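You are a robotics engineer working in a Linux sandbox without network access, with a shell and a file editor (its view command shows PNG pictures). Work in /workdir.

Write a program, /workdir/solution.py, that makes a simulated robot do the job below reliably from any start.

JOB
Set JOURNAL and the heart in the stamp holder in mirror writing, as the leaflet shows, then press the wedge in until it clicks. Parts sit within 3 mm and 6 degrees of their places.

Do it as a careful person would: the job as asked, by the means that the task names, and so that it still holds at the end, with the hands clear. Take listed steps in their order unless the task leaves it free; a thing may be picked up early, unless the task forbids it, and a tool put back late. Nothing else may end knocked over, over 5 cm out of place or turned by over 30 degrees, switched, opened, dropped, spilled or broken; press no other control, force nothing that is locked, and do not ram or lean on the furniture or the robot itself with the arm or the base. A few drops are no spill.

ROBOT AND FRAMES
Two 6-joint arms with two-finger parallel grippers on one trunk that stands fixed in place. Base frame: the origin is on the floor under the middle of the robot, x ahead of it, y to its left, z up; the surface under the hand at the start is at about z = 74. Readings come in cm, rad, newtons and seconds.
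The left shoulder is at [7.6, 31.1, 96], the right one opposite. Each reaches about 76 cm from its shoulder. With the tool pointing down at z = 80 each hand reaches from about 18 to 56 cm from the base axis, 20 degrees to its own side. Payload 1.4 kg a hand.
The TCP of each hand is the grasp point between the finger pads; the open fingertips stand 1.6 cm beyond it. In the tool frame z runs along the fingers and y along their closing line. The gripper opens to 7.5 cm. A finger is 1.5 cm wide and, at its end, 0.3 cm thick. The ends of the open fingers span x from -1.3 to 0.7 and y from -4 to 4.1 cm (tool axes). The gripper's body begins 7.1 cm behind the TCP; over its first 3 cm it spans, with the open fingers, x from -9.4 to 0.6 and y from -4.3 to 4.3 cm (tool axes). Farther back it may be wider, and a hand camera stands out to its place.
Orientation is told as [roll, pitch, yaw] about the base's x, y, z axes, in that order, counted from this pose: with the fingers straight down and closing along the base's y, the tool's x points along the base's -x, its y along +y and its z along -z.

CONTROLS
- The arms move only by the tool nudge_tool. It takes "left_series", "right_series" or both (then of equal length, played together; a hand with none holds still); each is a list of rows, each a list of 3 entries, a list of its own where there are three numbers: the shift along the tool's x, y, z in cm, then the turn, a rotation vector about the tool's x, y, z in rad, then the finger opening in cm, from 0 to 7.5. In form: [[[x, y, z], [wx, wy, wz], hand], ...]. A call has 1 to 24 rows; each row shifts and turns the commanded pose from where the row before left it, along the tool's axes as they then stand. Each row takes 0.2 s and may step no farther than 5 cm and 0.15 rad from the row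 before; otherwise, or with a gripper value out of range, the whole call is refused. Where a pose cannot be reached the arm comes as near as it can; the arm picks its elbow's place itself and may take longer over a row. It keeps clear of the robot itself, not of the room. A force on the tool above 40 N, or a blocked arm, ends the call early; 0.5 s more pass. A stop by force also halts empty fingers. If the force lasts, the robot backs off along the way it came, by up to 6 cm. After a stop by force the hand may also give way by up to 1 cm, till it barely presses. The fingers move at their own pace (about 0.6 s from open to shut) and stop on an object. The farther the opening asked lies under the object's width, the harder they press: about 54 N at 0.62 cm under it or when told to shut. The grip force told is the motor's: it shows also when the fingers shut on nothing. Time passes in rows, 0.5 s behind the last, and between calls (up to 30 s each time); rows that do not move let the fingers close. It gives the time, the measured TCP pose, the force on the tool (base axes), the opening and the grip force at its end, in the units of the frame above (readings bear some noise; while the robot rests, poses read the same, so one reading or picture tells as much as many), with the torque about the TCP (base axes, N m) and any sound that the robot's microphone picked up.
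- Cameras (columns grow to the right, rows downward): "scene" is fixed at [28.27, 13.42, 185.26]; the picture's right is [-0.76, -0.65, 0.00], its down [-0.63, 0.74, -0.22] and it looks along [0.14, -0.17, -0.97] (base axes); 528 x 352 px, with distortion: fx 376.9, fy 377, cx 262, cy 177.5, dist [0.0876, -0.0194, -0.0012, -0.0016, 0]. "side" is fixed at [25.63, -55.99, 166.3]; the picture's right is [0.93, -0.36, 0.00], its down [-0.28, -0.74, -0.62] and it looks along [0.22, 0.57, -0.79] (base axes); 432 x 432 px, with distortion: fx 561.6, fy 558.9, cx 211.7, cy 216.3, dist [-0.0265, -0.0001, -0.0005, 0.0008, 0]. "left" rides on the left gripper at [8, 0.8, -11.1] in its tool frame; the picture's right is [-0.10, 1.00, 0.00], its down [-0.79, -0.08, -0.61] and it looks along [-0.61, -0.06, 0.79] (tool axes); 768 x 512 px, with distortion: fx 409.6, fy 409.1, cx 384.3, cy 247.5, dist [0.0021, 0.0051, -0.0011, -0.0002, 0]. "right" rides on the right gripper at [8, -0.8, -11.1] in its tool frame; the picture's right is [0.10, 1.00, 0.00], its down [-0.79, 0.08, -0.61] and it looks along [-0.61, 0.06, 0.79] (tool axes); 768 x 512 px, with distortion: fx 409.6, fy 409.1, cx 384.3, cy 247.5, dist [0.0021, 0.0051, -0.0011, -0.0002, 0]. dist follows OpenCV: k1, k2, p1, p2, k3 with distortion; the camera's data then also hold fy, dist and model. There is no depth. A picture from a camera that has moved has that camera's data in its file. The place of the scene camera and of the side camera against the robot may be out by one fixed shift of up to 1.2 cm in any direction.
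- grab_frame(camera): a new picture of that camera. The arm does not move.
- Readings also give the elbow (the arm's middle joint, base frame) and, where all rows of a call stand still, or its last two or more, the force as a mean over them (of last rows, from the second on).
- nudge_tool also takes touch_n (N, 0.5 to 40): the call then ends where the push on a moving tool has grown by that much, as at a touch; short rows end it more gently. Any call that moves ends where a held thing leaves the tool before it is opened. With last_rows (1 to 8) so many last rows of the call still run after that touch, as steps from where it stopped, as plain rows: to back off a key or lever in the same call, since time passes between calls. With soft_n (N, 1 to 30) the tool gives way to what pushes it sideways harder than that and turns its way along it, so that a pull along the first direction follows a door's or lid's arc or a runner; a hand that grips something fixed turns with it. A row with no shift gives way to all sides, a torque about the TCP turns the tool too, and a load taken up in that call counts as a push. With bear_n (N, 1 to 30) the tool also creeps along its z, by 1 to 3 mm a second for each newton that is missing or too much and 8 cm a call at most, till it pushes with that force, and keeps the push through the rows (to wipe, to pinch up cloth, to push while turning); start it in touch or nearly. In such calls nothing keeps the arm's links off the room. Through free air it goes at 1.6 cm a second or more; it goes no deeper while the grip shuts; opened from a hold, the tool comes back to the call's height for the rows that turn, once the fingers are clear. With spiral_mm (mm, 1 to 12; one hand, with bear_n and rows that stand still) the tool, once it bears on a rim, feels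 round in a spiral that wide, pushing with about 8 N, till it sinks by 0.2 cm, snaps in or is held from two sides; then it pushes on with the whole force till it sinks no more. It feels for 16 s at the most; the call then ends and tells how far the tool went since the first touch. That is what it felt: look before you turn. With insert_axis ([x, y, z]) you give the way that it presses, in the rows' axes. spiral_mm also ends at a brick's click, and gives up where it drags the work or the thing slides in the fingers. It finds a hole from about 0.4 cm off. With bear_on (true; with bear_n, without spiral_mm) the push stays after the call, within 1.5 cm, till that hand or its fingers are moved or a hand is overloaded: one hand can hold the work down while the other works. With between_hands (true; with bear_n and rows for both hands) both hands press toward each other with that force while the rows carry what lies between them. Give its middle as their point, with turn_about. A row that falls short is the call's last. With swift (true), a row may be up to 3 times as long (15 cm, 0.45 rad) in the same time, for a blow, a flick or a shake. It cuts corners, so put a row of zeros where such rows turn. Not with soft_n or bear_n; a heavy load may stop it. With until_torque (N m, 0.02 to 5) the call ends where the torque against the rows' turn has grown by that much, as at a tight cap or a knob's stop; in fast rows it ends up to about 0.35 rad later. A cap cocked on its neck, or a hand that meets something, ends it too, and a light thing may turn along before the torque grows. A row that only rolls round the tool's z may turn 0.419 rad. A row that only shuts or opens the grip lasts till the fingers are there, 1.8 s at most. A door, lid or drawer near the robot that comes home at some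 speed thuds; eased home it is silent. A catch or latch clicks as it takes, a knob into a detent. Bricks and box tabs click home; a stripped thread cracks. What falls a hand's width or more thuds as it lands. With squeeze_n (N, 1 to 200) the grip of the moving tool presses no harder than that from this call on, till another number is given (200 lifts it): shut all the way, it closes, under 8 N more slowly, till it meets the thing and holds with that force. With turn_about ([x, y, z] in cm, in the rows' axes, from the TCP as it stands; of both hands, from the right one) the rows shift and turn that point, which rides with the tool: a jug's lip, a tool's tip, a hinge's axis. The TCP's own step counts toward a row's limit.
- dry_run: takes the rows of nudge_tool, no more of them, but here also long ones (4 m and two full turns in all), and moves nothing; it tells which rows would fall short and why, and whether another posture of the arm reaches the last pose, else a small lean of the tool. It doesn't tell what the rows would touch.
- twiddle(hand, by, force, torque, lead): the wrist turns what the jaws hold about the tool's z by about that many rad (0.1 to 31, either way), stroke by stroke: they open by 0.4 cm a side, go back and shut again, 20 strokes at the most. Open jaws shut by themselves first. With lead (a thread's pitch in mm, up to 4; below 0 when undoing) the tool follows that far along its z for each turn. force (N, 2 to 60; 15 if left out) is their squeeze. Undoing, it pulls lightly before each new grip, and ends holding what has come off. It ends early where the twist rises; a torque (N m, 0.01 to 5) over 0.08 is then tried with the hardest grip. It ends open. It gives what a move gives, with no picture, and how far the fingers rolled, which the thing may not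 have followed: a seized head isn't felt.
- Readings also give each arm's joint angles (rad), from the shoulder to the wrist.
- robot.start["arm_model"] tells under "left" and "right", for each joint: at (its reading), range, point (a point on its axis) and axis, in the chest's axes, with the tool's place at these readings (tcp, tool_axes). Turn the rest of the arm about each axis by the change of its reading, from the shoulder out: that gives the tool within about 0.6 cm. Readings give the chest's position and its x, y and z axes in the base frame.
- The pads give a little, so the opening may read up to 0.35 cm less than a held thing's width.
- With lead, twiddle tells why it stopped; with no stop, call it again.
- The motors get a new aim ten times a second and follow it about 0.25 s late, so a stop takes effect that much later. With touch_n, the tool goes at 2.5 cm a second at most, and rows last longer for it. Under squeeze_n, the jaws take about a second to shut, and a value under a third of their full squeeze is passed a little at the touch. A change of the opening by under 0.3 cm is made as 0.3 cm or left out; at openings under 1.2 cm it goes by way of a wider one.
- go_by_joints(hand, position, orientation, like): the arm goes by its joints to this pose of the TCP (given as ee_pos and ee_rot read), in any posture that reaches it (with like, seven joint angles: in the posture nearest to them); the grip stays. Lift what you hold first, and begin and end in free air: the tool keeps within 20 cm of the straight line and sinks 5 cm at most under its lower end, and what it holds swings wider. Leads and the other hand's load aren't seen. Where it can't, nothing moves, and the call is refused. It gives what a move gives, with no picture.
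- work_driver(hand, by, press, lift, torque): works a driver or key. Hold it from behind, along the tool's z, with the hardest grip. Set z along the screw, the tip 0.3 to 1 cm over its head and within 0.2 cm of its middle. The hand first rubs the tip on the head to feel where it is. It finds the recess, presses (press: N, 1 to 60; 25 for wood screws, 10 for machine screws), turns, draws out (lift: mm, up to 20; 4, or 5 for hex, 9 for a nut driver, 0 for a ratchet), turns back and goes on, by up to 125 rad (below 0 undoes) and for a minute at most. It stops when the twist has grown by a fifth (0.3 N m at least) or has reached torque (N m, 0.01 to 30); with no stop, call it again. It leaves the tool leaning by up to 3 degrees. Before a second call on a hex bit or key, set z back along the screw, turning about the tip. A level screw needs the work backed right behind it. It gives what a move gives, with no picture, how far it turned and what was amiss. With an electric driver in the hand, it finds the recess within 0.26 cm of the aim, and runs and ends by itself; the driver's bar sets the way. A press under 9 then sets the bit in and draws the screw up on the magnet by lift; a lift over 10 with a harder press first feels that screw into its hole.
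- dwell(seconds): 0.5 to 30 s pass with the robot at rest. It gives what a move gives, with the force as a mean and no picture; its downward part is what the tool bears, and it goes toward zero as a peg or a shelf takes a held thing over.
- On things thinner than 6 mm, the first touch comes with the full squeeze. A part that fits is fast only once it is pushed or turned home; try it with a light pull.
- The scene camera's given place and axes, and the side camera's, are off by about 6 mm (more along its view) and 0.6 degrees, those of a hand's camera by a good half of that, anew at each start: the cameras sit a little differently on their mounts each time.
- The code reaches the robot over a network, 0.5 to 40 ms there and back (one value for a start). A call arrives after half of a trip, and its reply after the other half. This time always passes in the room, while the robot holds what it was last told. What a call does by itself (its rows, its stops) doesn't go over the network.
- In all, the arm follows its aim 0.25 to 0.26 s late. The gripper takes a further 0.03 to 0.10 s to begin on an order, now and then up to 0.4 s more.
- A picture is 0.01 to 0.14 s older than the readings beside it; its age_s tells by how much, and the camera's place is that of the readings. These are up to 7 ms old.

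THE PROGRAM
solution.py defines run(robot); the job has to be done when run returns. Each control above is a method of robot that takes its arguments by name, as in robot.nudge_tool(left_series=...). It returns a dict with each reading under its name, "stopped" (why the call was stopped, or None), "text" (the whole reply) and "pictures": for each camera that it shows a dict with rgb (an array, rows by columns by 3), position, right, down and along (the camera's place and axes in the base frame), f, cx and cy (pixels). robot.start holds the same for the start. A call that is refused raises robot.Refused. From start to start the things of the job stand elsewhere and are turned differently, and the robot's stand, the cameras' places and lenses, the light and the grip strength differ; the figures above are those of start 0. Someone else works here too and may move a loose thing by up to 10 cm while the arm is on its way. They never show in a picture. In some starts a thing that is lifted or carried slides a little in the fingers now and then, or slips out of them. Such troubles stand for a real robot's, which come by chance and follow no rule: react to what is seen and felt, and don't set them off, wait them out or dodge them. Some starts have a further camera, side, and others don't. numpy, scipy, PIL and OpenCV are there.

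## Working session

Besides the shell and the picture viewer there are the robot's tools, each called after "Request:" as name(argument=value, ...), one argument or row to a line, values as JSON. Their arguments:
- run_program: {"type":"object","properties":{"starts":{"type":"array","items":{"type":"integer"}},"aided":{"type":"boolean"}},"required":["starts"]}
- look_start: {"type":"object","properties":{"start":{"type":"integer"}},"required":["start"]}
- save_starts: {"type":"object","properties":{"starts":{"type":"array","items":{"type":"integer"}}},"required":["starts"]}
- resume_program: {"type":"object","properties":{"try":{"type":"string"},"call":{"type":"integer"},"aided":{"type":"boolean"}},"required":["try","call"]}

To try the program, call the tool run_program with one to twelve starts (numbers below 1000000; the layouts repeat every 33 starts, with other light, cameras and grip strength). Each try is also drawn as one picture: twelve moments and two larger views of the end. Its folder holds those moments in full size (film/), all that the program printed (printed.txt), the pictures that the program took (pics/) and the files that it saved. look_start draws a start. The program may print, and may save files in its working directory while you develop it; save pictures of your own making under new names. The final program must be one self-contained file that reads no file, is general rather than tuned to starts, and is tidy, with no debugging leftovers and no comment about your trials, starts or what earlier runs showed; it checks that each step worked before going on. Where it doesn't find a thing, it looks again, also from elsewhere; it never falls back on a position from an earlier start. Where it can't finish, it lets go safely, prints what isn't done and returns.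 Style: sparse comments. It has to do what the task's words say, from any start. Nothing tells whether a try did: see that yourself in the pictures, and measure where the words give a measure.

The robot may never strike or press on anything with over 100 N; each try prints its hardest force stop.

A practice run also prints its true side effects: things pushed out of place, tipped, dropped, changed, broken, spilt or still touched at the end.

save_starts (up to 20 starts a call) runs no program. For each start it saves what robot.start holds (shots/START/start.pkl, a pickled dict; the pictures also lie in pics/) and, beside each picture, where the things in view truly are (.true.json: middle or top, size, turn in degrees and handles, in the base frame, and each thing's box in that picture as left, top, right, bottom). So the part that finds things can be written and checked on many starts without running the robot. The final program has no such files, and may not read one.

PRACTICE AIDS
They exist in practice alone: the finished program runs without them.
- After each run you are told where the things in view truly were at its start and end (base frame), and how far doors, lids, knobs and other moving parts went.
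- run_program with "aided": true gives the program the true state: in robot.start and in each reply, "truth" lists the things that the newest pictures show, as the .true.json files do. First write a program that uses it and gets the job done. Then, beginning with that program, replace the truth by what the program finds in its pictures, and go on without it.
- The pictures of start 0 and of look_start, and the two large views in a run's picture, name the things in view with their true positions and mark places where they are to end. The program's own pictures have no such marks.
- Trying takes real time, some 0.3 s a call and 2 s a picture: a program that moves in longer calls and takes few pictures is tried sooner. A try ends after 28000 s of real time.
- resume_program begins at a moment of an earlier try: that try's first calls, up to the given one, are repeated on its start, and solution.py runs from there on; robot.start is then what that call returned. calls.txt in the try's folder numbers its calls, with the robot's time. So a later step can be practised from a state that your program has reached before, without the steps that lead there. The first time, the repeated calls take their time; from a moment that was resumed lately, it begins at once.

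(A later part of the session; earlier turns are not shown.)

```bash
cd /workdir; cat src/p1.py | cut -c1-160 | head -120; cat src/p2.py
```

```text
"""Sets JOURNAL and the heart in the stamp holder and locks them with the wedge.

Units are cm, rad and N; poses are 4 x 4 matrices. The holder is first put where both
hands reach it upright. The hand cameras find every part and correct the arms' readings.
"""
import itertools

import cv2
import numpy as np
from scipy.spatial.transform import Rotation

TABLE, TRAY, SAFE = 74.0, 74.4, 78.4
ZONE = np.array([[18.0, -52.0], [78.0, 52.0]])

# The holder's red end is at its +x. Blocks stand in it with their axes along its axes.
HALF_LENGTH, HALF_WIDTH, RIM = 8.2, 1.82, 2.1
SLOT_END, SLOT_SIDE, FLOOR = 7.0, 1.02, 0.58
DEPTH = 1.8
WIDTHS = {'J': 1.20, 'O': 1.72, 'U': 1.59, 'R': 1.63, 'N': 1.68, 'A': 1.57, 'L': 1.45,
          'heart': 1.52, 'E': 1.48, 'S': 1.30, 'T': 1.40}
LINE = ['J', 'O', 'U', 'R', 'N', 'A', 'L', 'heart']

# The mirrored faces from above, in the order of WIDTHS, 0.08 cm a cell.
FACES = """
.................. ........--........ .................. ..................
....-+++++-....... ....--++++++--.... .--+++-..--++++-.. .....--++++++++-..
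...--+###+-....... ...-+#++-++##+-... ..-+++-..-++##+-.. ....-++++++###+--.
....-+###-........ ..-+##--.--+##+-.. ..-++-....-+##+-.. ...-+##+--+###+-..
....-+###-........ .-+##+-....-###-.. ..-++-....-+##+-.. ...-###+---+##+-..
....-+###-........ .-###+.....-+##+.. ..-++-....-+##+-.. ...-###----+##+-..
....-+###-........ .+###-.....-+##+-. ..-++-....-+##+-.. ...-+##+---+##+-..
....-+###-........ .+###-.....-+###-. ..-++-....-+##+-.. ...-+##++-++##+-..
....-+###-........ .+###-.....-+###-. ..-++-....-+##+-.. ....-+###+####+-..
.....+###-........ .+###-.....-+###-. ..-++-....-+##+-.. ....-+####+###+-..
.....+###-........ .-###+.....-+##+.. ..-++-....-+##+-.. ....-+##+++###+-..
.....-###-........ .-+##+.....-###+.. ...++--...-+##+... ...-+###+--+##+-..
.....-###-.-+-.... ..+##+-...-+##+-.. ...-++----+###-... ...-+##+---+##+-..
.....-+##+-++-.... ..-+##+---++#+-... ...-+++--++##+-... .--+##+----+##+-..
......-+##+#+-.... ...--++++++++-.... ....--+++++++-.... .-++#+----++##+-..
.......--+++-..... .....-------...... ......------...... .------..-------..

.................. .................. .................. .....-......-.....
.-++++-...-+++++-. .......+++-....... ........-++++++-.. ..--+++----+++-...
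.--##+-..-+###+-.. ......-+##+-...... ........--+###+-.. .--+###++++###+--.
..-++-...-####+... ......-####+...... .........-+###-... .-+############+-.
..-++-.--#####+... .....-+####+-..... ..........+###-... .-##############-.
..-++---+#####+... .....-####+#-..... ..........+###-... .-##############-.
..-++--+###++#+... .....+###++++-.... ..........-###-... .-+############+-.
..-+#++###+--#+... ....-+###+-++-.... ..........-###-... .-+############+-.
..-+#+###+---#+... ....-###++-+#+.... ..........-###-... ..-+##########+-..
..-+#####-..-#+... ...-+####+++#+-... ..........-###-... ...-+########+-...
...+####-...-#+... ...-+###++++##-... .-.-......+###-... ....-+######+-....
...+###+....-#+... ...+###+----+#+... .--+-.....+###-... .....-++###+-.....
...+##+-....-#+... ..-+###------++-.. .--++-...-+###-... ......-++#+-......
...+#+-.....-#+-.. .--###+--...-+#-.. .--+#+----+###+-.. .......-++-.......
...++-.....-+#++-. .-+####+-...-+#+-. .--+##++++####+-.. ........--........
...--......-----.. .--++++-....--+--. .-.-------------.. ..................

.................. .......---........ ....-----------...
....+++++++++++-.. .....-+++++--..... ..-++++++++++++-..
...-+#++++####+-.. ....-++++++++-.... ..+#+++####+++#+..
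...-++----+###-... ....-++---+##-.... ..++--++###+--++..
...-+-----+###-... ....-+----+##+.... ..++---+##+---++..
....------+##+-... .....----++##+.... ..--.--+##+-..--..
.....-+---+##+-... .....--++####+.... ......-+##+-......
.....-#+++###+-... ....--+#####+-.... ......-+##+-......
.....-##+####+-... ....-+#####+-..... ......-+##+-......
.....-++--+##+-... ...-+###++---..... ......-+##+-......
.....-----+##+-... ...-+##+---.--.... ......-+##+-......
...--....-+##+-... ...-+#+--..--+.... ......-+##+-......
..-+-....-+###-... ...-+#+--..-++-... ......-+##+-......
..-++-----+###-... ....-+++---+++-... .....--+##+-......
...+#+++++####+-.. .....-+++++++-.... .....-++##++-.....
...-------------.. ......-------..... .....---+----.....
"""

# Outline of a finger in the tool frame, y from its inner face.
FINGER = np.array([[-3.596, 0.135, -1.781], [-1.732, 0.007, 0.268], [-0.466, 0.008, 1.679],
                   [0.586, 0.013, 1.687], [0.632, 0.276, 1.699], [0.643, 0.754, -1.05],
                   [0.665, 2.345, -4.912]])
TIP = 1.69
BULK = np.array([[x, side * y, z] for side in (-1, 1) for x, y, z in (
    (-9.4, 4.3, -7.1), (-9.4, 4.3, -10.1), (0.7, 6.0, -5.0), (9.7, 3.0, -9.8), (11.1, 3.0, -11.6))])
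DOWN = np.diag([-1.0, 1.0, -1.0, 1.0])


class Failure(Exception):
    pass


def frame(place=(0, 0, 0), turn=(0, 0, 0)):
    T = np.eye(4)
    T[:3, :3] = cv2.Rodrigues(np.array(turn, float))[0]
    T[:3, 3] = place
    return T


def flat(x, y, z, yaw):
    return frame((x, y, z), (0, 0, yaw))


def invert(T):
    out = np.eye(4)
    out[:3, :3] = T[:3, :3].T
    out[:3, 3] = -T[:3, 3] @ T[:3, :3]
    return out


def apply(T, points):
    return np.asarray(points, float) @ T[:3, :3].T + T[:3, 3]


def rotvec(R):
    return cv2.Rodrigues(np.ascontiguousarray(R[:3, :3]))[0].ravel()


def offset(A, B):
    """Shift and turn, along the outer axes, that take B to A."""
    return np.concatenate([A[:3, 3] - B[:3, 3], rotvec(A[:3, :3] @ B[:3, :3].T)])


def displaced(T, by):
    out = frame(turn=by[3:] if len(by) > 3 else (0, 0, 0)) @ T
    out[:3, 3] = T[:3, 3] + by[:3]
    return out


def raised(T, by):
    return displaced(T, (0, 0, by))


def heading(T):
    return np.arctan2(T[1, 0], T[0, 0])


def wrap(angle):
    return (angle + np.pi) % (2 * np.pi) - np.pi


def variances(*sigmas):
    return np.diag(np.square(sigmas))


UPPER, FORE, KINK, WRIST = 26.4, np.hypot(24.5, 6.0), np.arctan2(6.0, 24.5), 7.4
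GRIPPER = np.array([4.4, 0.0, 16.63])
FLANGE = np.array([[0.0, 0, 1], [0, 1, 0], [-1, 0, 0]])
LOW = np.array([-2.4, -1.45, 0.5, -1.48, -1.48, -2.0])
HIGH = np.array([2.4, 2.0, 2.9, 1.48, 1.48, 2.0])


def forward(base, joints):
    swing, shoulder, elbow, wrist, side, roll = joints
    fore = shoulder + elbow - np.pi / 2
    pitch = fore + wrist
    out = 2 + UPPER * np.sin(shoulder) + FORE * np.cos(fore - KINK) + WRIST * np.cos(pitch)
    up = UPPER * np.cos(shoulder) - FORE * np.sin(fore - KINK) - WRIST * np.sin(pitch)
    T = (frame(turn=(0, 0, swing)) @ frame((out, 0, up), (0, pitch, 0))
         @ frame(turn=(0, 0, side)) @ frame(turn=(roll, 0, 0)))
    T[:3, :3] = T[:3, :3] @ FLANGE
    T[:3, 3] += base + T[:3, :3] @ GRIPPER
    return T


def backward(base, T):
    """Joint angles for a tool pose; beyond reach the elbow comes out straight."""
    x, y, up = T[:3, 3] - T[:3, :3] @ GRIPPER - base
    swing = np.arctan2(y, x)
    N = frame(turn=(0, 0, -swing))[:3, :3] @ T[:3, :3] @ FLANGE.T
    pitch = np.arctan2(-N[2, 0], N[0, 0])
    out, up = np.hypot(x, y) - 2 - WRIST * np.cos(pitch), up + WRIST * np.sin(pitch)
    cosine = (out ** 2 + up ** 2 - UPPER ** 2 - FORE ** 2) / (2 * UPPER * FORE)
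    bend = np.arccos(min(1.0, max(-1.0, cosine)))
    shoulder = np.arctan2(out, up) - np.arctan2(FORE * np.sin(bend), UPPER + FORE * np.cos(bend))
    elbow = bend + KINK
    return np.array([swing, shoulder, elbow, pitch - shoulder - elbow + np.pi / 2,
                     np.arcsin(min(1.0, max(-1.0, N[1, 0]))), np.arctan2(-N[1, 2], N[1, 1])])


def ring(x, y, z):
    corners = [(-x, -y, z), (x, -y, z), (x, y, z), (-x, y, z)]
    return [(corners[k - 1], corners[k]) for k in range(4)]


def posts(x, y, low, high):
    return [((i * x, j * y, low), (i * x, j * y, high)) for i in (-1, 1) for j in (-1, 1)]


class Thing:
    """A part with its visible edges and solid boxes, the origin under its middle."""

    def __init__(self, name, size, edges, boxes):
        self.name, self.size = name, np.array(size)
        self.edges, self.boxes = np.array(edges, float), np.array(boxes, float)
        self.corners = np.unique(self.edges.reshape(-1, 3), axis=0)
        self.pose = None
        self.seat = None
        self.seen = -1

    def middle(self, pose=None):
        return apply(self.pose if pose is None else pose, (0, 0, self.size[2] / 2))


def make_things():
    L, W, e, s = HALF_LENGTH, HALF_WIDTH, SLOT_END, SLOT_SIDE
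    things = [Thing('holder', (2 * L, 2 * W, RIM),
                    ring(L, W, 0) + ring(L, W, RIM) + posts(L, W, 0, RIM) + ring(e, s, RIM)
                    + ring(e, s, FLOOR) + posts(e, s, FLOOR, RIM),
                    [[(-L, -W, 0), (L, W, FLOOR)], [(-L, -W, 0), (L, -s, RIM)],
                     [(-L, s, 0), (L, W, RIM)], [(-L, -W, 0), (-e, W, RIM)],
                     [(e, -W, 0), (L, W, RIM)]])]
    y = DEPTH / 2 - 0.016
    for name, width in WIDTHS.items():
        x = width / 2 - 0.017
        things.append(Thing(name, (width, DEPTH, 2.5),
                            ring(x, y, 0) + posts(x, y, 0, 2.25) + ring(x - 0.02, y - 0.02, 2.37),
                            [[(-x, -y, 0), (x, y, 2.25)]]))
    x, y, foot, knee, top = 0.675, 0.872, 0.37, 0.66, 2.17
    slopes = [((i * foot, j * y, 0), (i * x, j * y, knee)) for i in (-1, 1) for j in (-1, 1)]
    things.append(Thing('wedge', (1.4, DEPTH, 2.2),
                        ring(x, y, top) + posts(x, y, knee, top) + ring(foot, y, 0) + slopes,
                        [[(-x, -y, knee), (x, y, top)], [(-foot, -y, 0), (foot, y, top)]]))
    return {thing.name: thing for thing in things}


def blur(image, sigma):
    return cv2.GaussianBlur(image.astype(np.float32), (0, 0), sigma)


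def blobs(mask, scale):
    """Middle and area of each patch in a plan of the table."""
    _, _, stats, middles = cv2.connectedComponentsWithStats(mask.astype(np.uint8))
    return [(ZONE[0] + middle / scale, area / scale ** 2)
            for middle, area in zip(middles[1:], stats[1:, cv2.CC_STAT_AREA])]


def read_plan(plan, scale, points):
    cells = np.round((points[..., :2] - ZONE[0]) * scale).astype(int)
    inside = ((cells >= 0) & (cells < plan.shape[::-1])).all(-1)
    cells = cells * inside[..., None]
    return plan[cells[..., 1], cells[..., 0]] * inside


class Picture:
    """An undistorted picture; its colours are told against the table's blue."""

    def __init__(self, data, tint=None):
        self.K = np.array([[data['f'], 0, data['cx']], [0, data.get('fy', data['f']), data['cy']],
                           [0, 0, 1]])
        rgb = np.asarray(data['rgb'], np.float32)
        maps = cv2.initUndistortRectifyMap(self.K, np.array(data.get('dist', [0] * 5), float), None,
                                           self.K, rgb.shape[1::-1], cv2.CV_32FC1)
        rgb = cv2.remap(rgb, *maps, cv2.INTER_CUBIC, borderMode=cv2.BORDER_REPLICATE)
        self.rgb = blur(np.maximum(rgb, 0), 0.7)
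        self.pose = frame(data['position'])
        axes = np.array([data['right'], data['down'], data['along']]).T
        self.pose[:3, :3] = Rotation.from_matrix(axes).as_matrix()
        self.covered = np.zeros(rgb.shape[:2], bool)

        logs = np.log(blur(self.rgb, 0.7) + 4)
        cool = logs[..., 2] - logs[..., 0]
        lit = logs[..., 1] > np.percentile(logs[..., 1], 90) - 0.8
        self.tint = np.percentile(cool[lit], 90) if tint is None else tint
        table = lit & (cool > min(self.tint, np.percentile(cool[lit], 99)) - 0.06)
        logs -= np.median(logs[table], axis=0)
        self.light = logs[..., 1]
        red, blue = logs[..., 0] - self.light, logs[..., 2] - self.light
        self.warmth = red - blue
        self.blue = (self.warmth < 0.19) & (self.light > -1.0)
        self.warm = self.warmth > 0.6
        self.pink = (red > 0.4) & (red < 0.78) & (red + blue > 0.13) & (self.light > -0.8)
        self.red = red > 0.85

    def project(self, points):
        local = apply(invert(self.pose), points) @ self.K.T
        return local[..., :2] / np.maximum(local[..., 2:], 0.5)

    def cover(self, points, margin=4):
        mask = np.zeros(self.covered.shape, np.uint8)
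        cv2.fillConvexPoly(mask, cv2.convexHull(self.project(points).round().astype(np.int32)), 1)
        self.covered |= cv2.dilate(mask, np.ones((2 * margin + 1,) * 2, np.uint8)) > 0

    def shows(self, points):
        uv = self.project(points)
        shown = ((uv > 4) & (uv < np.array(self.covered.shape[::-1]) - 5)).all(1)
        shown[shown] = ~self.covered[uv[shown, 1].astype(int), uv[shown, 0].astype(int)]
        return shown

    def plan(self, image, height, scale):
        """The image laid onto a level plane over the table, with scale cells a cm."""
        cell = np.array([[1 / scale, 0, ZONE[0, 0]], [0, 1 / scale, ZONE[0, 1]],
                         [0, 0, height], [0, 0, 1]])
        warp = self.K @ (invert(self.pose) @ cell)[:3]
        size = ((ZONE[1] - ZONE[0]) * scale).astype(int)
        plan = cv2.warpPerspective(np.asarray(image, np.float32), warp, tuple(map(int, size)),
                                   flags=cv2.INTER_LINEAR | cv2.WARP_INVERSE_MAP)
        ahead = warp[2, 0] * np.arange(size[0]) + warp[2, 1] * np.arange(size[1])[:, None]
        return plan * (ahead + warp[2, 2] > 3)

    def share(self, mask, points):
        points = points[self.shows(points)]
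        uv = self.project(points).astype(int)
        return mask[uv[:, 1], uv[:, 0]].mean() if len(points) else 0.0

    def probe(self, image, points, along, reach):
        """The strongest edge across each model point: normal, distance in px, strength.

        In a one-channel image only steps up along the normal count.
        """
        uv = self.project(points)
        tangent = self.project(points + 1e-3 * along) - uv
        tangent /= np.linalg.norm(tangent, axis=1, keepdims=True) + 1e-12
        normal = tangent[:, ::-1] * (1, -1)
        steps = np.arange(-reach - 1, reach + 1.01, 0.5)
        profile = 0
        for beside in (-1, 0, 1):
            at = (uv + beside * tangent)[:, None] + normal[:, None] * steps[:, None]
            profile = profile + cv2.remap(image, at.astype(np.float32), None, cv2.INTER_LINEAR,
                                          borderMode=cv2.BORDER_REPLICATE) / 3
        slope = profile[:, 2:] - profile[:, :-2]
        slope = np.linalg.norm(slope, axis=2) if image.ndim == 3 else np.maximum(slope, 0)
        peak = np.clip(slope.argmax(1), 1, slope.shape[1] - 2)
        a, b, c = (slope[np.arange(len(uv)), peak + k] for k in (-1, 0, 1))
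        between = np.clip(0.5 * (a - c) / np.minimum(a - 2 * b + c, -1e-6), -1, 1)
        strength = np.clip((b - 2.5) / 12, 0, 1) * (b >= a) * (b >= c)
        apart = uv[None] - uv[:, None]
        across = np.abs((apart * normal[:, None]).sum(2))
        crowded = ((across > 0.4) & (across < 2.5) & (np.abs(tangent @ tangent.T) > 0.9)
                   & (np.abs((apart * tangent[:, None]).sum(2)) < 6)).any(1)
        return normal, steps[peak + 1] + between / 2, strength * np.where(crowded, 0.2, 1)


def sample(edges, spacing):
    counts = np.maximum(1, np.linalg.norm(edges[:, 1] - edges[:, 0], axis=1) // spacing).astype(int)
    parts = np.concatenate([(np.arange(n) + 1) / (n + 1) for n in counts])
    edges = np.repeat(edges, counts, axis=0)
    along = edges[:, 1] - edges[:, 0]
    return edges[:, 0] + parts[:, None] * along, along


def hidden(points, eye, thing, pose, slack):
    points, eye = apply(invert(pose), points), apply(invert(pose), eye)
    rays = eye - points
    rays = np.where(np.abs(rays) < 1e-9, 1e-9, rays)[:, None]
    a = (thing.boxes[:, 0] - slack - points[:, None]) / rays
    b = (thing.boxes[:, 1] + slack - points[:, None]) / rays
    enter, leave = np.minimum(a, b).max(2), np.maximum(a, b).min(2)
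    return ((enter < leave) & (leave > 0) & (enter < 1)).any(1)


class Fit:
    """A pose that is pulled, step by step, onto the edges in a picture."""

    def __init__(self, picture, pose, doubt):
        self.picture, self.guess, self.pose = picture, pose, pose
        self.prior = np.linalg.inv(doubt)
        self.quality, self.count = 0.0, 0
        self.information, self.pull = np.zeros((6, 6)), np.zeros(6)

    def step(self, image, points, along, reach):
        self.quality, self.count = 0.0, len(points)
        self.along, self.agree = along, np.zeros(len(points), bool)
        if self.count < 6:
            return
        picture = self.picture
        normal, distance, strength = picture.probe(image, points, along, reach)
        local = apply(invert(picture.pose), points)
        slope = normal * picture.K[0, 0] / local[:, 2:]
        slope = np.c_[slope, -(slope * local[:, :2]).sum(1) / local[:, 2]] @ picture.pose[:3, :3].T
        J = np.c_[slope, np.cross(points - self.pose[:3, 3], slope)]
        strayed, move = offset(self.pose, self.guess), np.zeros(6)
        for sigma in np.maximum(0.35, reach * np.array([0.6, 0.4, 0.25, 0.17, 0.17])):
            weight = strength / (sigma ** 2 + (distance - J @ move) ** 2)
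            self.information = J.T @ (J * weight[:, None])
            move = np.linalg.solve(self.information + self.prior,
                                   J.T @ (weight * distance) - self.prior @ strayed)
        left = distance - J @ move
        self.pull = J.T @ (weight * left)
        self.pose = displaced(self.pose, move)
        self.agree = (np.abs(left) < 0.9) & (strength > 0.15)
        self.quality = self.agree.mean()

    def outline(self, thing, outside, reaches):
        """Fits the silhouette; the image 'outside' is brighter beyond the thing."""
        for reach in reaches:
            corners = apply(self.pose, thing.corners)
            hull = cv2.convexHull(self.picture.project(corners).astype(np.float32),
                                  returnPoints=False).ravel()
            edges = np.stack([corners[hull], corners[np.roll(hull, -1)]], axis=1)
            points, along = sample(edges, 0.2 + thing.size[0] / 60)
            shown = self.picture.shows(points)
            self.step(outside, points[shown], along[shown], reach)
        return self

    def edges(self, thing, reaches, others=()):
        eye = self.picture.pose[:3, 3]
        for reach in reaches:
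            points, along = sample(apply(self.pose, thing.edges), 0.2 + thing.size[0] / 130)
            shown = self.picture.shows(points) & ~hidden(points, eye, thing, self.pose, -0.02)
            for other, pose in others:
                shown &= ~hidden(points, eye, other, pose, 0.08)
            self.step(self.picture.rgb, points[shown], along[shown], reach)
        return self

    def strain(self):
        """How far the fit has left the guess's height and tilt, in variances."""
        strayed = offset(self.pose, self.guess)
        return strayed[2:5] @ np.linalg.solve(np.linalg.inv(self.prior)[2:5, 2:5], strayed[2:5])

    def measurement(self, thing):
        """The pose that the picture alone gives, with its covariance."""
        cover = np.linalg.inv(self.information + np.diag([0.3, 0.3, 0.3, 30, 30, 30]))
        ray = self.pose[:3, 3] - self.picture.pose[:3, 3]
        depth, tilt, yaw = {'holder': (0.005, 0.004, 0.002), 'wedge': (0.04, 0.06, 0.02)}.get(
            thing.name, (0.015, 0.03, 0.01))
        floor = variances(0.015, 0.015, 0.015, tilt, tilt, yaw)
        floor[:3, :3] += np.outer(ray, ray) * depth ** 2
        return displaced(self.pose, cover @ self.pull), cover + floor


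class Reader:
    """Finds and names the blocks by the marks on their faces."""
    SCALE, HALF, TURNS = 14, 14, 36

    def __init__(self):
        banks = [[row.split() for row in bank.split('\n')] for bank in FACES.strip().split('\n\n')]
        faces = [np.float32([['#+-.'.index(c) for c in row[k]] for row in bank])
                 for bank in banks for k in range(len(bank[0]))]
        y, x = np.mgrid[-self.HALF:self.HALF + 1, -self.HALF:self.HALF + 1] / self.SCALE
        marks, masks = [], []
        for face, width in zip(faces, WIDTHS.values()):
            for yaw in np.arange(self.TURNS) * 2 * np.pi / self.TURNS:
                u, v = x * np.cos(yaw) + y * np.sin(yaw), y * np.cos(yaw) - x * np.sin(yaw)
                mark = cv2.remap(face, np.float32(8.5 + u / 0.08), np.float32(7.5 - v / 0.08),
                                 cv2.INTER_LINEAR, borderValue=3)
                mask = (np.abs(u) < width / 2 - 0.1) & (np.abs(v) < DEPTH / 2 - 0.12)
                mark = (mark - mark[mask].mean()) * mask
                marks.append(mark.ravel() / np.linalg.norm(mark))
                masks.append(mask.ravel())
        self.marks, self.masks = np.float32(marks).T, np.float32(masks).T

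    def read(self, picture, height):
        """Name, place, yaw and likeness of each face near that height."""
        scale, half = self.SCALE, self.HALF
        pink = blur(picture.plan(picture.pink & ~picture.covered, height, scale), 0.55 * scale)
        top = cv2.dilate(pink, np.ones((scale + 1,) * 2, np.uint8))
        rows, columns = np.nonzero(((pink > 0.14) & (pink > 0.72 * top))[half:-half, half:-half])
        places = ZONE[0] + (np.c_[columns, rows] + half) / scale
        rays = np.c_[places, np.full(len(places), height)] - picture.pose[:3, 3]
        ranges = np.linalg.norm(rays, axis=1)
        disc = cv2.getStructuringElement(cv2.MORPH_ELLIPSE, (2 * scale + 3,) * 2)
        whole = cv2.erode(np.uint8(picture.plan(~picture.covered, height, scale) > 0.5), disc)
        sharp = picture.K[0, 0] * -rays[:, 2] / ranges ** 2 > 5.5
        usable = np.flatnonzero(sharp & picture.shows(rays + picture.pose[:3, 3]))
        usable = usable[np.argsort(ranges[usable])[:9000]]
        rows, columns, places = rows[usable], columns[usable], places[usable]
        if not len(places):
            return []
        patches = np.lib.stride_tricks.sliding_window_view(
            np.float32(picture.plan(picture.rgb[..., 0], height, scale)), (2 * half + 1,) * 2)
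        patches = patches[rows, columns].reshape(len(rows), -1)
        patches -= patches.mean(1, keepdims=True)
        area = self.masks.sum(0)
        spread = patches ** 2 @ self.masks - (patches @ self.masks) ** 2 / area
        likeness = patches @ self.marks / np.sqrt(np.maximum(spread, 0) + 20 * area)
        likeness *= (area / area.max()) ** 0.15
        likeness = likeness.reshape(len(rows), len(WIDTHS), self.TURNS)
        found = []
        while likeness.max() > 0.79:
            at, k, turn = np.unravel_index(likeness.argmax(), likeness.shape)
            if whole[rows[at] + half, columns[at] + half]:
                found.append((list(WIDTHS)[k], places[at], turn * 2 * np.pi / self.TURNS,
                              likeness[at, k, turn]))
                likeness[:, k] = 0
            likeness[np.linalg.norm(places - places[at], axis=1) < 1.1] = 0
        return found


def spot_holder(picture):
    """Poses at which a brown bar with a red end lies on the blue table."""
    scale, height = 4, TABLE + 1.7
    clear = ~picture.covered
    shown, warm, blue = (picture.plan(mask, height, scale)
                         for mask in (clear, picture.warm & clear, picture.blue & clear))
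    along = np.linspace(-15, 0, 31)
    body = np.array([[x, y, 0] for x in along for y in (-1.3, 0, 1.3)])
    around = np.array([[x, y, 0] for x in along for y in (-3.6, 3.6)])
    found = []
    for end, area in blobs(picture.plan(picture.red & clear, TABLE + RIM, scale) > 0.5, scale):
        if 0.6 < area < 14:
            poses = [flat(*end, TABLE, yaw) for yaw in np.arange(0, 2 * np.pi, 0.04)]
            inner, outer = (np.array([apply(T, points) for T in poses]) for points in (body, around))
            brown = read_plan(warm, scale, inner).sum(1) / (read_plan(shown, scale, inner).sum(1) + 12)
            free = read_plan(blue, scale, outer).sum(1) / (read_plan(shown, scale, outer).sum(1) + 4)
            best = np.argmax(brown + 0.3 * free)
            if brown[best] > 0.6 and free[best] > 0.3:
                found.append(poses[best] @ frame((-(HALF_LENGTH + SLOT_END) / 2, 0, 0)))
    return found


def spot_wedge(picture):
    """Places of small grey patches that are darker than what lies around them."""
    scale, height = 6, TRAY + 1.2
    shade = picture.plan(np.where(picture.covered, 0, picture.light + 3), height, scale)
    around = cv2.morphologyEx(np.float32(shade), cv2.MORPH_CLOSE, np.ones((5 * scale + 1,) * 2))
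    grey = picture.plan((picture.warmth < 0.55) & ~picture.covered, height, scale) > 0.5
    dark = np.uint8(grey & (shade < 2.5) & (around - shade > 0.4))
    dark = cv2.morphologyEx(dark, cv2.MORPH_OPEN, cv2.getStructuringElement(cv2.MORPH_ELLIPSE, (7, 7)))
    return [place for place, area in blobs(dark, scale) if 2.0 < area < 18]
```

```bash
cd /workdir; cat src/p3.py src/p4.py
```

```text
class Arm:
    """One arm. 'Read' poses are the motors'; true poses have the estimated errors added."""
    DOUBT = np.array([0.02, 0.02, 0.025, 0.04, 0.04, 0.04, 1.0, 1.0, 1.0])
    WOBBLE = np.array([0.05, 0.05, 0.05, 0.003, 0.003, 0.003])
    PLAY = np.array([2.7, 8.5, 5.0, 5.0, 4.0, 3.8]) / 1000

    def __init__(self, robot, side):
        self.robot, self.side = robot, side
        self.sign = 1 if side == 'left' else -1
        self.base = np.array([6.0, 30.0 * self.sign, 96.0])
        self.errors, self.play = np.zeros(15), self.PLAY
        self.note(robot.start)
        self.command, self.order = self.read, min(7.5, self.opening)
        self.held = self.grip = self.release = None
        self.parked = self.calibrated = self.sure = False
        picture = Picture(robot.start['pictures'][side])
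        self.tint, self.mount = picture.tint, invert(self.read) @ picture.pose
        self.calibrate(picture)

    def note(self, reply):
        self.reply, sign = reply, self.sign
        swing, shoulder, _, elbow, wrist, side, roll = reply[self.side + '_joint angles']
        self.joints = np.array([-sign * swing, shoulder, elbow, wrist, sign * (side - np.pi / 2),
                                -sign * roll])
        self.read = forward(self.base, self.joints)
        self.opening = reply[self.side + '_opening']

    def calibrate(self, picture):
        """Finds how the camera sits from the outlines of the fingers."""
        edges = []
        for side in (-1, 1):
            line = (FINGER + (0, self.opening / 2, 0)) * (1, side, 1)
            edges += [(a, b)[::side] for a, b in zip(line, line[1:])]
        edges = apply(invert(self.mount), edges)
        picture.pose = np.eye(4)
        fit = Fit(picture, np.eye(4), variances(0.4, 0.4, 0.4, 0.004, 0.004, 0.004))
        bright = picture.rgb.sum(2) / np.float32(1.7)
        for reach in (22, 14, 8, 4, 3, 2, 2):
            fit.step(bright, *sample(apply(fit.pose, edges), 0.25), reach)
        self.calibrated = fit.quality > 0.7
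        if self.calibrated:
            self.mount = self.mount @ invert(fit.pose)

    def pose(self, errors=None):
        errors = self.errors if errors is None else errors
        T = forward(self.base + errors[6:9], self.joints + errors[:6])
        return T @ frame(errors[9:12], errors[12:])

    def solve(self, T):
        T = T @ invert(frame(self.errors[9:12], self.errors[12:]))
        return backward(self.base + self.errors[6:9], T) - self.errors[:6]

    def leeway(self, T):
        """How far the joints stay from their limits at this true pose."""
        joints = self.solve(T)
        return min((joints - LOW).min(), (HIGH - joints).min())

    def lowest(self, T):
        points = [BULK] + [(FINGER + (0, self.opening / 2, 0)) * (1, side, 1) for side in (-1, 1)]
        if self.held:
            points.append(apply(invert(self.grip), self.held.corners))
        return apply(T, np.vstack(points))[:, 2].min()

    def picture(self):
        data = self.robot.grab_frame(camera=self.side)['pictures'][self.side]
        picture = Picture(data, self.tint)
        if not self.calibrated and not self.held:
            self.calibrate(picture)
        self.mask(picture)
        return picture

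    def mask(self, picture):
        picture.pose = self.mount
        heel = [[0.65, 0, -1.05], [-3, 0.1, -1.05]]
        root = [[x, y, -6] for x in (0.65, -6) for y in (0.1, 2.5)]
        for part in (np.r_[FINGER[1:6], heel], np.r_[FINGER[[0, 5, 6]], heel, root]):
            for side in (-1, 1):
                picture.cover((part + (0, self.opening / 2, 0)) * (1, side, 1), 3)
        picture.cover(np.array([[0.7, y, z] for y in (-7, 7) for z in (-5.7, -9)]))
        picture.pose = self.pose() @ self.mount

    def send(self, path, **options):
        """Runs through read poses; tells whether the arm got to the end."""
        self.parked = False
        rows = []
        for goal in path:
            start, way = self.command, offset(goal, self.command)
            count = int(max(np.linalg.norm(way[:3]) / 4.5, np.linalg.norm(way[3:]) / 0.14)) + 1
            for k in range(1, count + 1):
                target = displaced(start, way * k / count)
                row = invert(self.command) @ target
                rows.append([row[:3, 3].tolist(), rotvec(row).tolist(), float(self.order)])
                self.command = self.command @ frame(*rows[-1][:2])
        for first in range(0, len(rows), 24):
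            self.note(self.robot.nudge_tool(**{self.side + '_series': rows[first:first + 24]},
                                            **options))
            if self.reply['stopped'] or 'out of reach' in self.reply['text']:
                dbg('STOP', self.reply['stopped'], self.reply['text'][:300])
                self.command = self.read
                return False
        return True

    def follow(self, poses, free=True, **options):
        """Runs through true poses, each joint told ahead by what its friction holds it back."""
        joints = [self.joints] + [np.clip(self.solve(T), LOW - 0.03, HIGH + 0.03) for T in poses]
        ways = [np.clip((joints[k] - joints[max(0, k - 4)]) / 0.002, -1, 1) for k in range(len(joints))]
        path = [forward(self.base, q + self.play * way) for q, way in zip(joints[1:], ways[1:])]
        if not self.send(path, **options):
            return False
        if free:
            short = joints[-1] - self.joints
            small = np.clip(short, -0.005, 0.005)
            self.command = forward(self.base, backward(self.base, self.command) - 0.9 * short + 0.55 * small)
            self.play = np.clip(self.play + 0.08 * ways[-1] * small, 0.3 * self.PLAY, 2.5 * self.PLAY)
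        return True

    def line(self, T, pace=1.0, free=True, **options):
        """Goes straight to a true pose, by about pace cm a row and slower at the end."""
        start = self.pose()
        way = offset(T, start)
        count = int(np.linalg.norm(way[:3]) / pace) + 1
        parts = list((np.arange(count) + 1) / count)
        if count > 1:
            parts.insert(-1, 1 - 0.3 / count)
        return self.follow([displaced(start, way * part) for part in parts], free, **options)

    def settle(self, T, within, tries=4):
        """Corrects until the tool is that near T, along the tool's axes."""
        for left in range(tries, -1, -1):
            if (np.abs((invert(T) @ self.pose())[:3, 3]) < within).all():
                return True
            if not left or not self.line(T):
                return False

    def lifted(self, T):
        T = raised(T, max(0.0, SAFE - self.lowest(T)))
        inward = np.append(self.base[:2] - T[:2, 3], 0)
        for _ in range(30):
            if self.solve(T)[2] > LOW[2]:
                break
            T = displaced(T, 0.4 * inward / np.linalg.norm(inward))
        return T

    def travel(self, T):
        """Goes to a true pose over everything that stands on the table."""
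        for _ in range(3):
            start, over = self.lifted(self.pose()), self.lifted(T)
            path = []
            if start[2, 3] - self.pose()[2, 3] > 0.5:
                way = offset(start, self.pose())
                path = [displaced(self.pose(), way * k) for k in (0.3, 0.65, 1, 1)]
            a, b = self.solve(start), self.solve(over)
            way = offset(over, start)
            count = int(max(np.linalg.norm(way[:3]) / 3, np.abs(b - a).max() / 0.1)) + 2
            for k in range(1, count + 1):
                joints = a + (b - a) * k / count + self.errors[:6]
                path.append(self.lifted(forward(self.base + self.errors[6:9], joints)))
            way = offset(T, over)
            path += [displaced(over, way * k) for k in (0, 0.4, 0.75, 1) if way[2] < -0.3 or k == 1]
            held = self.held
            if self.follow(path) and np.abs(offset(T, self.pose())[:3]).max() < 1.5:
                return True
            if held and not self.holds():
                return False
        return False

    def fingers(self, opening):
        self.order = opening
        self.send([self.command])
        for _ in range(3):
            if opening == 0 or abs(self.opening - opening) < 0.35:
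                break
            self.send([self.command])

    def holds(self):
        return self.order == 0 and self.opening > 0.5

    def park(self):
        if not self.parked:
            self.parked = self.travel(frame((24, 48 * self.sign, 92)) @ DOWN)


class Belief:
    """Kalman filter over the errors of both arms and the poses of the resting things."""
    LOOSE = variances(20, 20, 0.03, 0.003, 0.003, 1.0)

    def __init__(self, arms, things):
        self.arms, self.things = arms, things
        self.slot = {arm: np.arange(15) + 15 * k for k, arm in enumerate(arms)}
        self.slot.update({thing: np.arange(6) + 30 + 6 * k for k, thing in enumerate(things)})
        self.cover = np.eye(30 + 6 * len(things))
        for arm in arms:
            self.reset(self.slot[arm], variances(*arm.DOUBT, *arm.WOBBLE))

    def reset(self, slot, cover):
        self.cover[slot] = self.cover[:, slot] = 0
        self.cover[np.ix_(slot, slot)] = cover

    def loosen(self, thing, pose):
        thing.pose = pose
        self.reset(self.slot[thing], self.LOOSE)

    def age(self, arm):
        slot = self.slot[arm]
        arm.errors[9:] = 0
        self.reset(slot[9:], variances(*arm.WOBBLE))
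        self.cover[slot[:9], slot[:9]] += (0.012 * arm.DOUBT) ** 2

    @staticmethod
    def slopes(arm, errors):
        """How the tool shifts (at the base's origin) and turns with each error."""
        back = invert(arm.pose(errors))
        return np.array([offset(arm.pose(errors + 1e-3 * e) @ back, np.eye(4)) / 1e-3
                         for e in np.eye(15)]).T

    @staticmethod
    def at(slopes, place):
        return np.vstack([slopes[:3] + np.cross(slopes[3:].T, place).T, slopes[3:]])

    def doubt(self, arm, slopes, place):
        """Covariance of a resting thing's pose as this arm's camera would see it."""
        A = self.at(slopes, place)
        return (A @ self.cover[np.ix_(self.slot[arm], self.slot[arm])] @ A.T
                + variances(1, 1, 0.05, 0.005, 0.005, 0.2))

    def vagueness(self, thing, arm):
        """How ill the thing's place on the table is known from this arm's tool, in cm."""
        H = np.zeros((6, len(self.cover)))
        H[:, self.slot[arm]] = self.at(self.slopes(arm, arm.errors), thing.pose[:3, 3])
        H[:, self.slot[thing]] = -np.eye(6)
        return np.sqrt(np.trace((H @ self.cover @ H.T)[:2, :2]))

    def update(self, arm, sightings):
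        """Takes (thing, pose in the tool frame, covariance, pose if it has been moved)."""
        def terms(thing, seen, slopes, change):
            T = arm.pose(arm.errors + change[self.slot[arm]]) @ seen
            H = np.zeros((6, len(change)))
            H[:, self.slot[arm]] = self.at(slopes, T[:3, 3])
            H[:, self.slot[thing]] = -np.eye(6)
            return offset(T, displaced(thing.pose, change[self.slot[thing]])), H

        def surprise(thing, seen, noise):
            gap, H = terms(thing, seen, slopes, change)
            return gap @ np.linalg.solve(H @ self.cover @ H.T + noise, gap)

        change = np.zeros(len(self.cover))
        slopes = self.slopes(arm, arm.errors)
        taken = []
        for thing, seen, noise, resting in sightings:
            if (thing.pose is None or abs(thing.pose[2, 3] - resting[2, 3]) > 0.25
                    or surprise(thing, seen, noise) > 25):
                self.loosen(thing, resting)
            if surprise(thing, seen, noise) < 40:
                taken.append((thing, seen, noise))
        if not taken:
            return
        noise = np.zeros((6 * len(taken),) * 2)
        for k, sighting in enumerate(taken):
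            noise[6 * k:6 * k + 6, 6 * k:6 * k + 6] = sighting[2]
        for _ in range(3):
            slopes = self.slopes(arm, arm.errors + change[self.slot[arm]])
            gaps, H = map(np.concatenate, zip(*[terms(thing, seen, slopes, change)
                                                for thing, seen, _ in taken]))
            gain = np.linalg.solve(H @ self.cover @ H.T + noise, H @ self.cover).T
            change = gain @ (H @ change - gaps)
        keep = np.eye(len(change)) - gain @ H
        self.cover = keep @ self.cover @ keep.T + gain @ noise @ gain.T
        for each in self.arms:
            each.errors = each.errors + change[self.slot[each]]
        for thing in self.things:
            if thing.pose is not None:
                thing.pose = displaced(thing.pose, change[self.slot[thing]])


class Scene:
    """What the cameras have shown: the things, the free table and the arms' errors."""
    GRID = 2

    def __init__(self, robot, arms):
        self.robot, self.reader = robot, Reader()
        self.things = make_things()
        self.holder, self.wedge = self.things['holder'], self.things['wedge']
        self.belief = Belief(arms, list(self.things.values()))
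        self.free = np.zeros(((ZONE[1] - ZONE[0]) * self.GRID).astype(int)[::-1], np.float32)
        self.clock = 0

    def fresh(self, thing):
        return thing.seen == self.clock

    def note_free(self, picture, weight, reach):
        rows, columns = np.indices(self.free.shape) / self.GRID
        x, y = ZONE[0] - picture.pose[:2, 3]
        shown = picture.plan(~picture.covered, TABLE, self.GRID) > 0.99
        shown &= np.hypot(columns + x, rows + y) < reach
        blue = picture.plan(blur(picture.blue, 1.5), TABLE, self.GRID)
        self.free += weight * shown * (blue - self.free)

    def overview(self):
        """Places and areas of the brown and dark patches that the fixed camera shows."""
        picture = Picture(self.robot.grab_frame(camera='scene')['pictures']['scene'])
        self.note_free(picture, 0.9, 200)
        dark = picture.light < -1.0
        marks = picture.plan((picture.warmth > 0.55) | dark, TRAY + 1.5, 4) > 0.5
        return [(place, area) for place, area in blobs(marks, 4)
                if 0.8 < area < 130 and place[0] < ZONE[1, 0] - 3]

    def look(self, arm):
        self.clock += 1
        self.belief.age(arm)
        picture = arm.picture()
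        slopes = self.belief.slopes(arm, arm.errors)
        back = invert(arm.pose())
        if arm.held:
            self.inspect(arm, picture)

        def attempt(guess):
            return Fit(picture, guess, self.belief.doubt(arm, slopes, guess[:3, 3]))

        fits = {}
        if arm.held is not self.holder:
            fits[self.holder] = self.find_holder(picture, attempt)
        holder = fits[self.holder].pose if fits.get(self.holder) else self.holder.pose
        if arm.held is self.holder:
            holder = None
        fits.update(self.find_blocks(picture, attempt, holder, arm.held))
        if arm.held is not self.wedge and self.wedge.seat is None:
            fits[self.wedge] = self.find_wedge(picture, attempt, fits)

        sightings = []
        for thing, fit in fits.items():
            if fit:
                pose, noise = fit.measurement(thing)
                turn = offset(fit.pose, fit.guess) * (1, 1, 0, 0, 0, 1)
                sightings.append((thing, back @ pose, noise, displaced(fit.guess, turn)))
                thing.seen, thing.seat = self.clock, None
        self.belief.update(arm, sightings)
        for thing in self.seated():
            thing.pose = self.holder.pose @ thing.seat
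        picture.pose = arm.pose() @ arm.mount
        dbg(' look', arm.side, ' '.join(f'{t.name[:2]}{f.quality:.1f}' for t, f in fits.items() if f), [t.name for t in self.seated() if self.fresh(t)], 'w', arm.errors[9:12])
        self.note_free(picture, 0.5, 32)
        return picture

    def room(self, moved):
        """Distance of each table cell from whatever is in the way of the thing that is moved."""
        free = np.uint8(self.free > 0.5)
        free = cv2.morphologyEx(free, cv2.MORPH_CLOSE, np.ones((3, 3), np.uint8))
        for thing in sorted(self.things.values(), key=lambda thing: thing is not moved):
            if thing.pose is not None:
                cells = (apply(thing.pose, thing.corners)[:, :2] - ZONE[0]) * self.GRID
                hull = cv2.convexHull(cells.round().astype(np.int32))
                cv2.fillConvexPoly(free, hull, int(thing is moved))
                if thing is moved:
                    cv2.polylines(free, [hull], True, 1, 3 * self.GRID)
        free[:, 0] = free[:, -1] = free[0] = free[-1] = 0
        return cv2.distanceTransform(free, cv2.DIST_L2, 5) / self.GRID

    def seated(self):
        return [thing for thing in self.things.values() if thing.seat is not None]

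    def inspect(self, arm, picture):
        """Measures how the held thing sits in the fingers and hides it from other searches."""
        thing, tool = arm.held, arm.pose()
        axes = np.kron(np.eye(2), tool[:3, :3])
        tight = 0.05 if thing is self.holder else 0.005
        doubt = axes @ variances(0.2, 0.02, 0.015, tight, tight, tight) @ axes.T
        fit = Fit(picture, tool @ invert(arm.grip), doubt).edges(thing, (8, 4, 2, 2))
        arm.sure = fit.quality > 0.5
        dbg('  hand', thing.name, fit.quality, fit.count, offset(invert(tool) @ fit.pose, invert(arm.grip)))
        if arm.sure:
            arm.grip = invert(fit.pose) @ tool
        picture.cover(apply(tool @ invert(arm.grip), thing.corners), 2)

    def find_holder(self, picture, attempt):
        holder = self.holder
        cool = np.float32(200 * np.clip(0.7 - picture.warmth, 0, 0.5))

        def guesses():
            if holder.pose is not None:
                yield holder.pose
            yield from spot_holder(picture)

        for guess in guesses():
            fit = attempt(guess).outline(holder, cool, (18, 9, 4))
            inside = [(thing, fit.pose @ thing.seat) for thing in self.seated()]
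            fit.edges(holder, (3, 2, 2), inside)
            ends = fit.agree[np.abs(fit.along @ fit.pose[:3, 1]) > 1]
            spots = apply(fit.pose, [[x, y, RIM] for x in (7.5, 7.9) for y in (-0.6, 0, 0.6)])
            spots = spots[picture.shows(spots)]
            for thing, pose in inside:
                spots = spots[~hidden(spots, picture.pose[:3, 3], thing, pose, 0.3)]
            red = len(spots) < 3 or picture.share(picture.red, spots) > 0.4
            if fit.count > 10: dbg('   holder', fit.quality, fit.count, 'ends', ends.sum(), len(ends), red)  #D
            if fit.quality > 0.45 and fit.count > 35 and red and (len(ends) < 8 or ends.mean() > 0.3):
                return fit
        return None

    def tray_heading(self, place, poses):
        """The way that the blocks around a place are turned."""
        near = [(np.linalg.norm(T[:2, 3] - place), heading(T)) for T in poses if T[2, 2] > 0.9]
        near = [np.exp(1j * yaw) / (4 + gap) for gap, yaw in near if gap < 14]
        return np.angle(sum(near)) if near else None

    def support(self, picture, place):
        """Height of what a thing at this place stands on."""
        turns = np.linspace(0, 2 * np.pi, 24, endpoint=False)
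        around = np.c_[place + 2.2 * np.c_[np.cos(turns), np.sin(turns)], np.full(24, TABLE)]
        return TABLE if picture.share(picture.blue, around) > 0.4 else TRAY

    def find_blocks(self, picture, attempt, holder, held):
        eye, height = picture.pose[:3, 3], TRAY + 2.45
        faces = self.reader.read(picture, height)
        plain = [flat(*place, 0, yaw) for name, place, yaw, _ in faces if name not in 'ONS']
        fits = {}
        for name, place, yaw, _ in faces:
            thing = self.things[name]
            if thing is held:
                continue
            local = None if holder is None else apply(invert(holder), (*place, height))
            inside = holder is not None and (np.abs(local[:2]) < (SLOT_END, HALF_WIDTH)).all()
            foot = TABLE + FLOOR if inside else self.support(picture, place)
            place = eye[:2] + (place - eye[:2]) * (eye[2] - foot - 2.45) / (eye[2] - height)
            if name in 'ONS':
                known = thing.pose is not None and thing.pose[2, 2] > 0.9
                usual = heading(thing.pose) if known else self.tray_heading(place, plain)
                if usual is None:
                    continue
                yaw += np.pi * (abs(wrap(yaw - usual)) > np.pi / 2)
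            guess = flat(*place, foot, yaw)
            if inside:
                thing.seat, thing.seen = invert(holder) @ guess, self.clock
                continue
            fit = attempt(guess).edges(thing, (3, 2, 2))
            if fit.quality > 0.5 and fit.count > 25:
                fits[thing] = fit
        return fits

    def find_wedge(self, picture, attempt, fits):
        wedge = self.wedge
        bright = np.float32(150 * np.exp(np.minimum(picture.light, 0.2)))
        best = None
        for place in spot_wedge(picture):
            foot = self.support(picture, place)
            for yaw in np.arange(6) * np.pi / 6:
                fit = attempt(flat(*place, foot, yaw)).outline(wedge, bright, (6, 3, 2, 2))
                fit.score = fit.quality - 0.01 * fit.strain()
                if fit.quality > 0.7 and fit.count > 25 and (best is None or fit.score > best.score):
                    best = fit
        if best and wedge.pose is not None and best.pose[:2, 0] @ wedge.pose[:2, 0] < 0:
            best.pose, best.guess = (T @ flat(0, 0, 0, np.pi) for T in (best.pose, best.guess))
        return best
```

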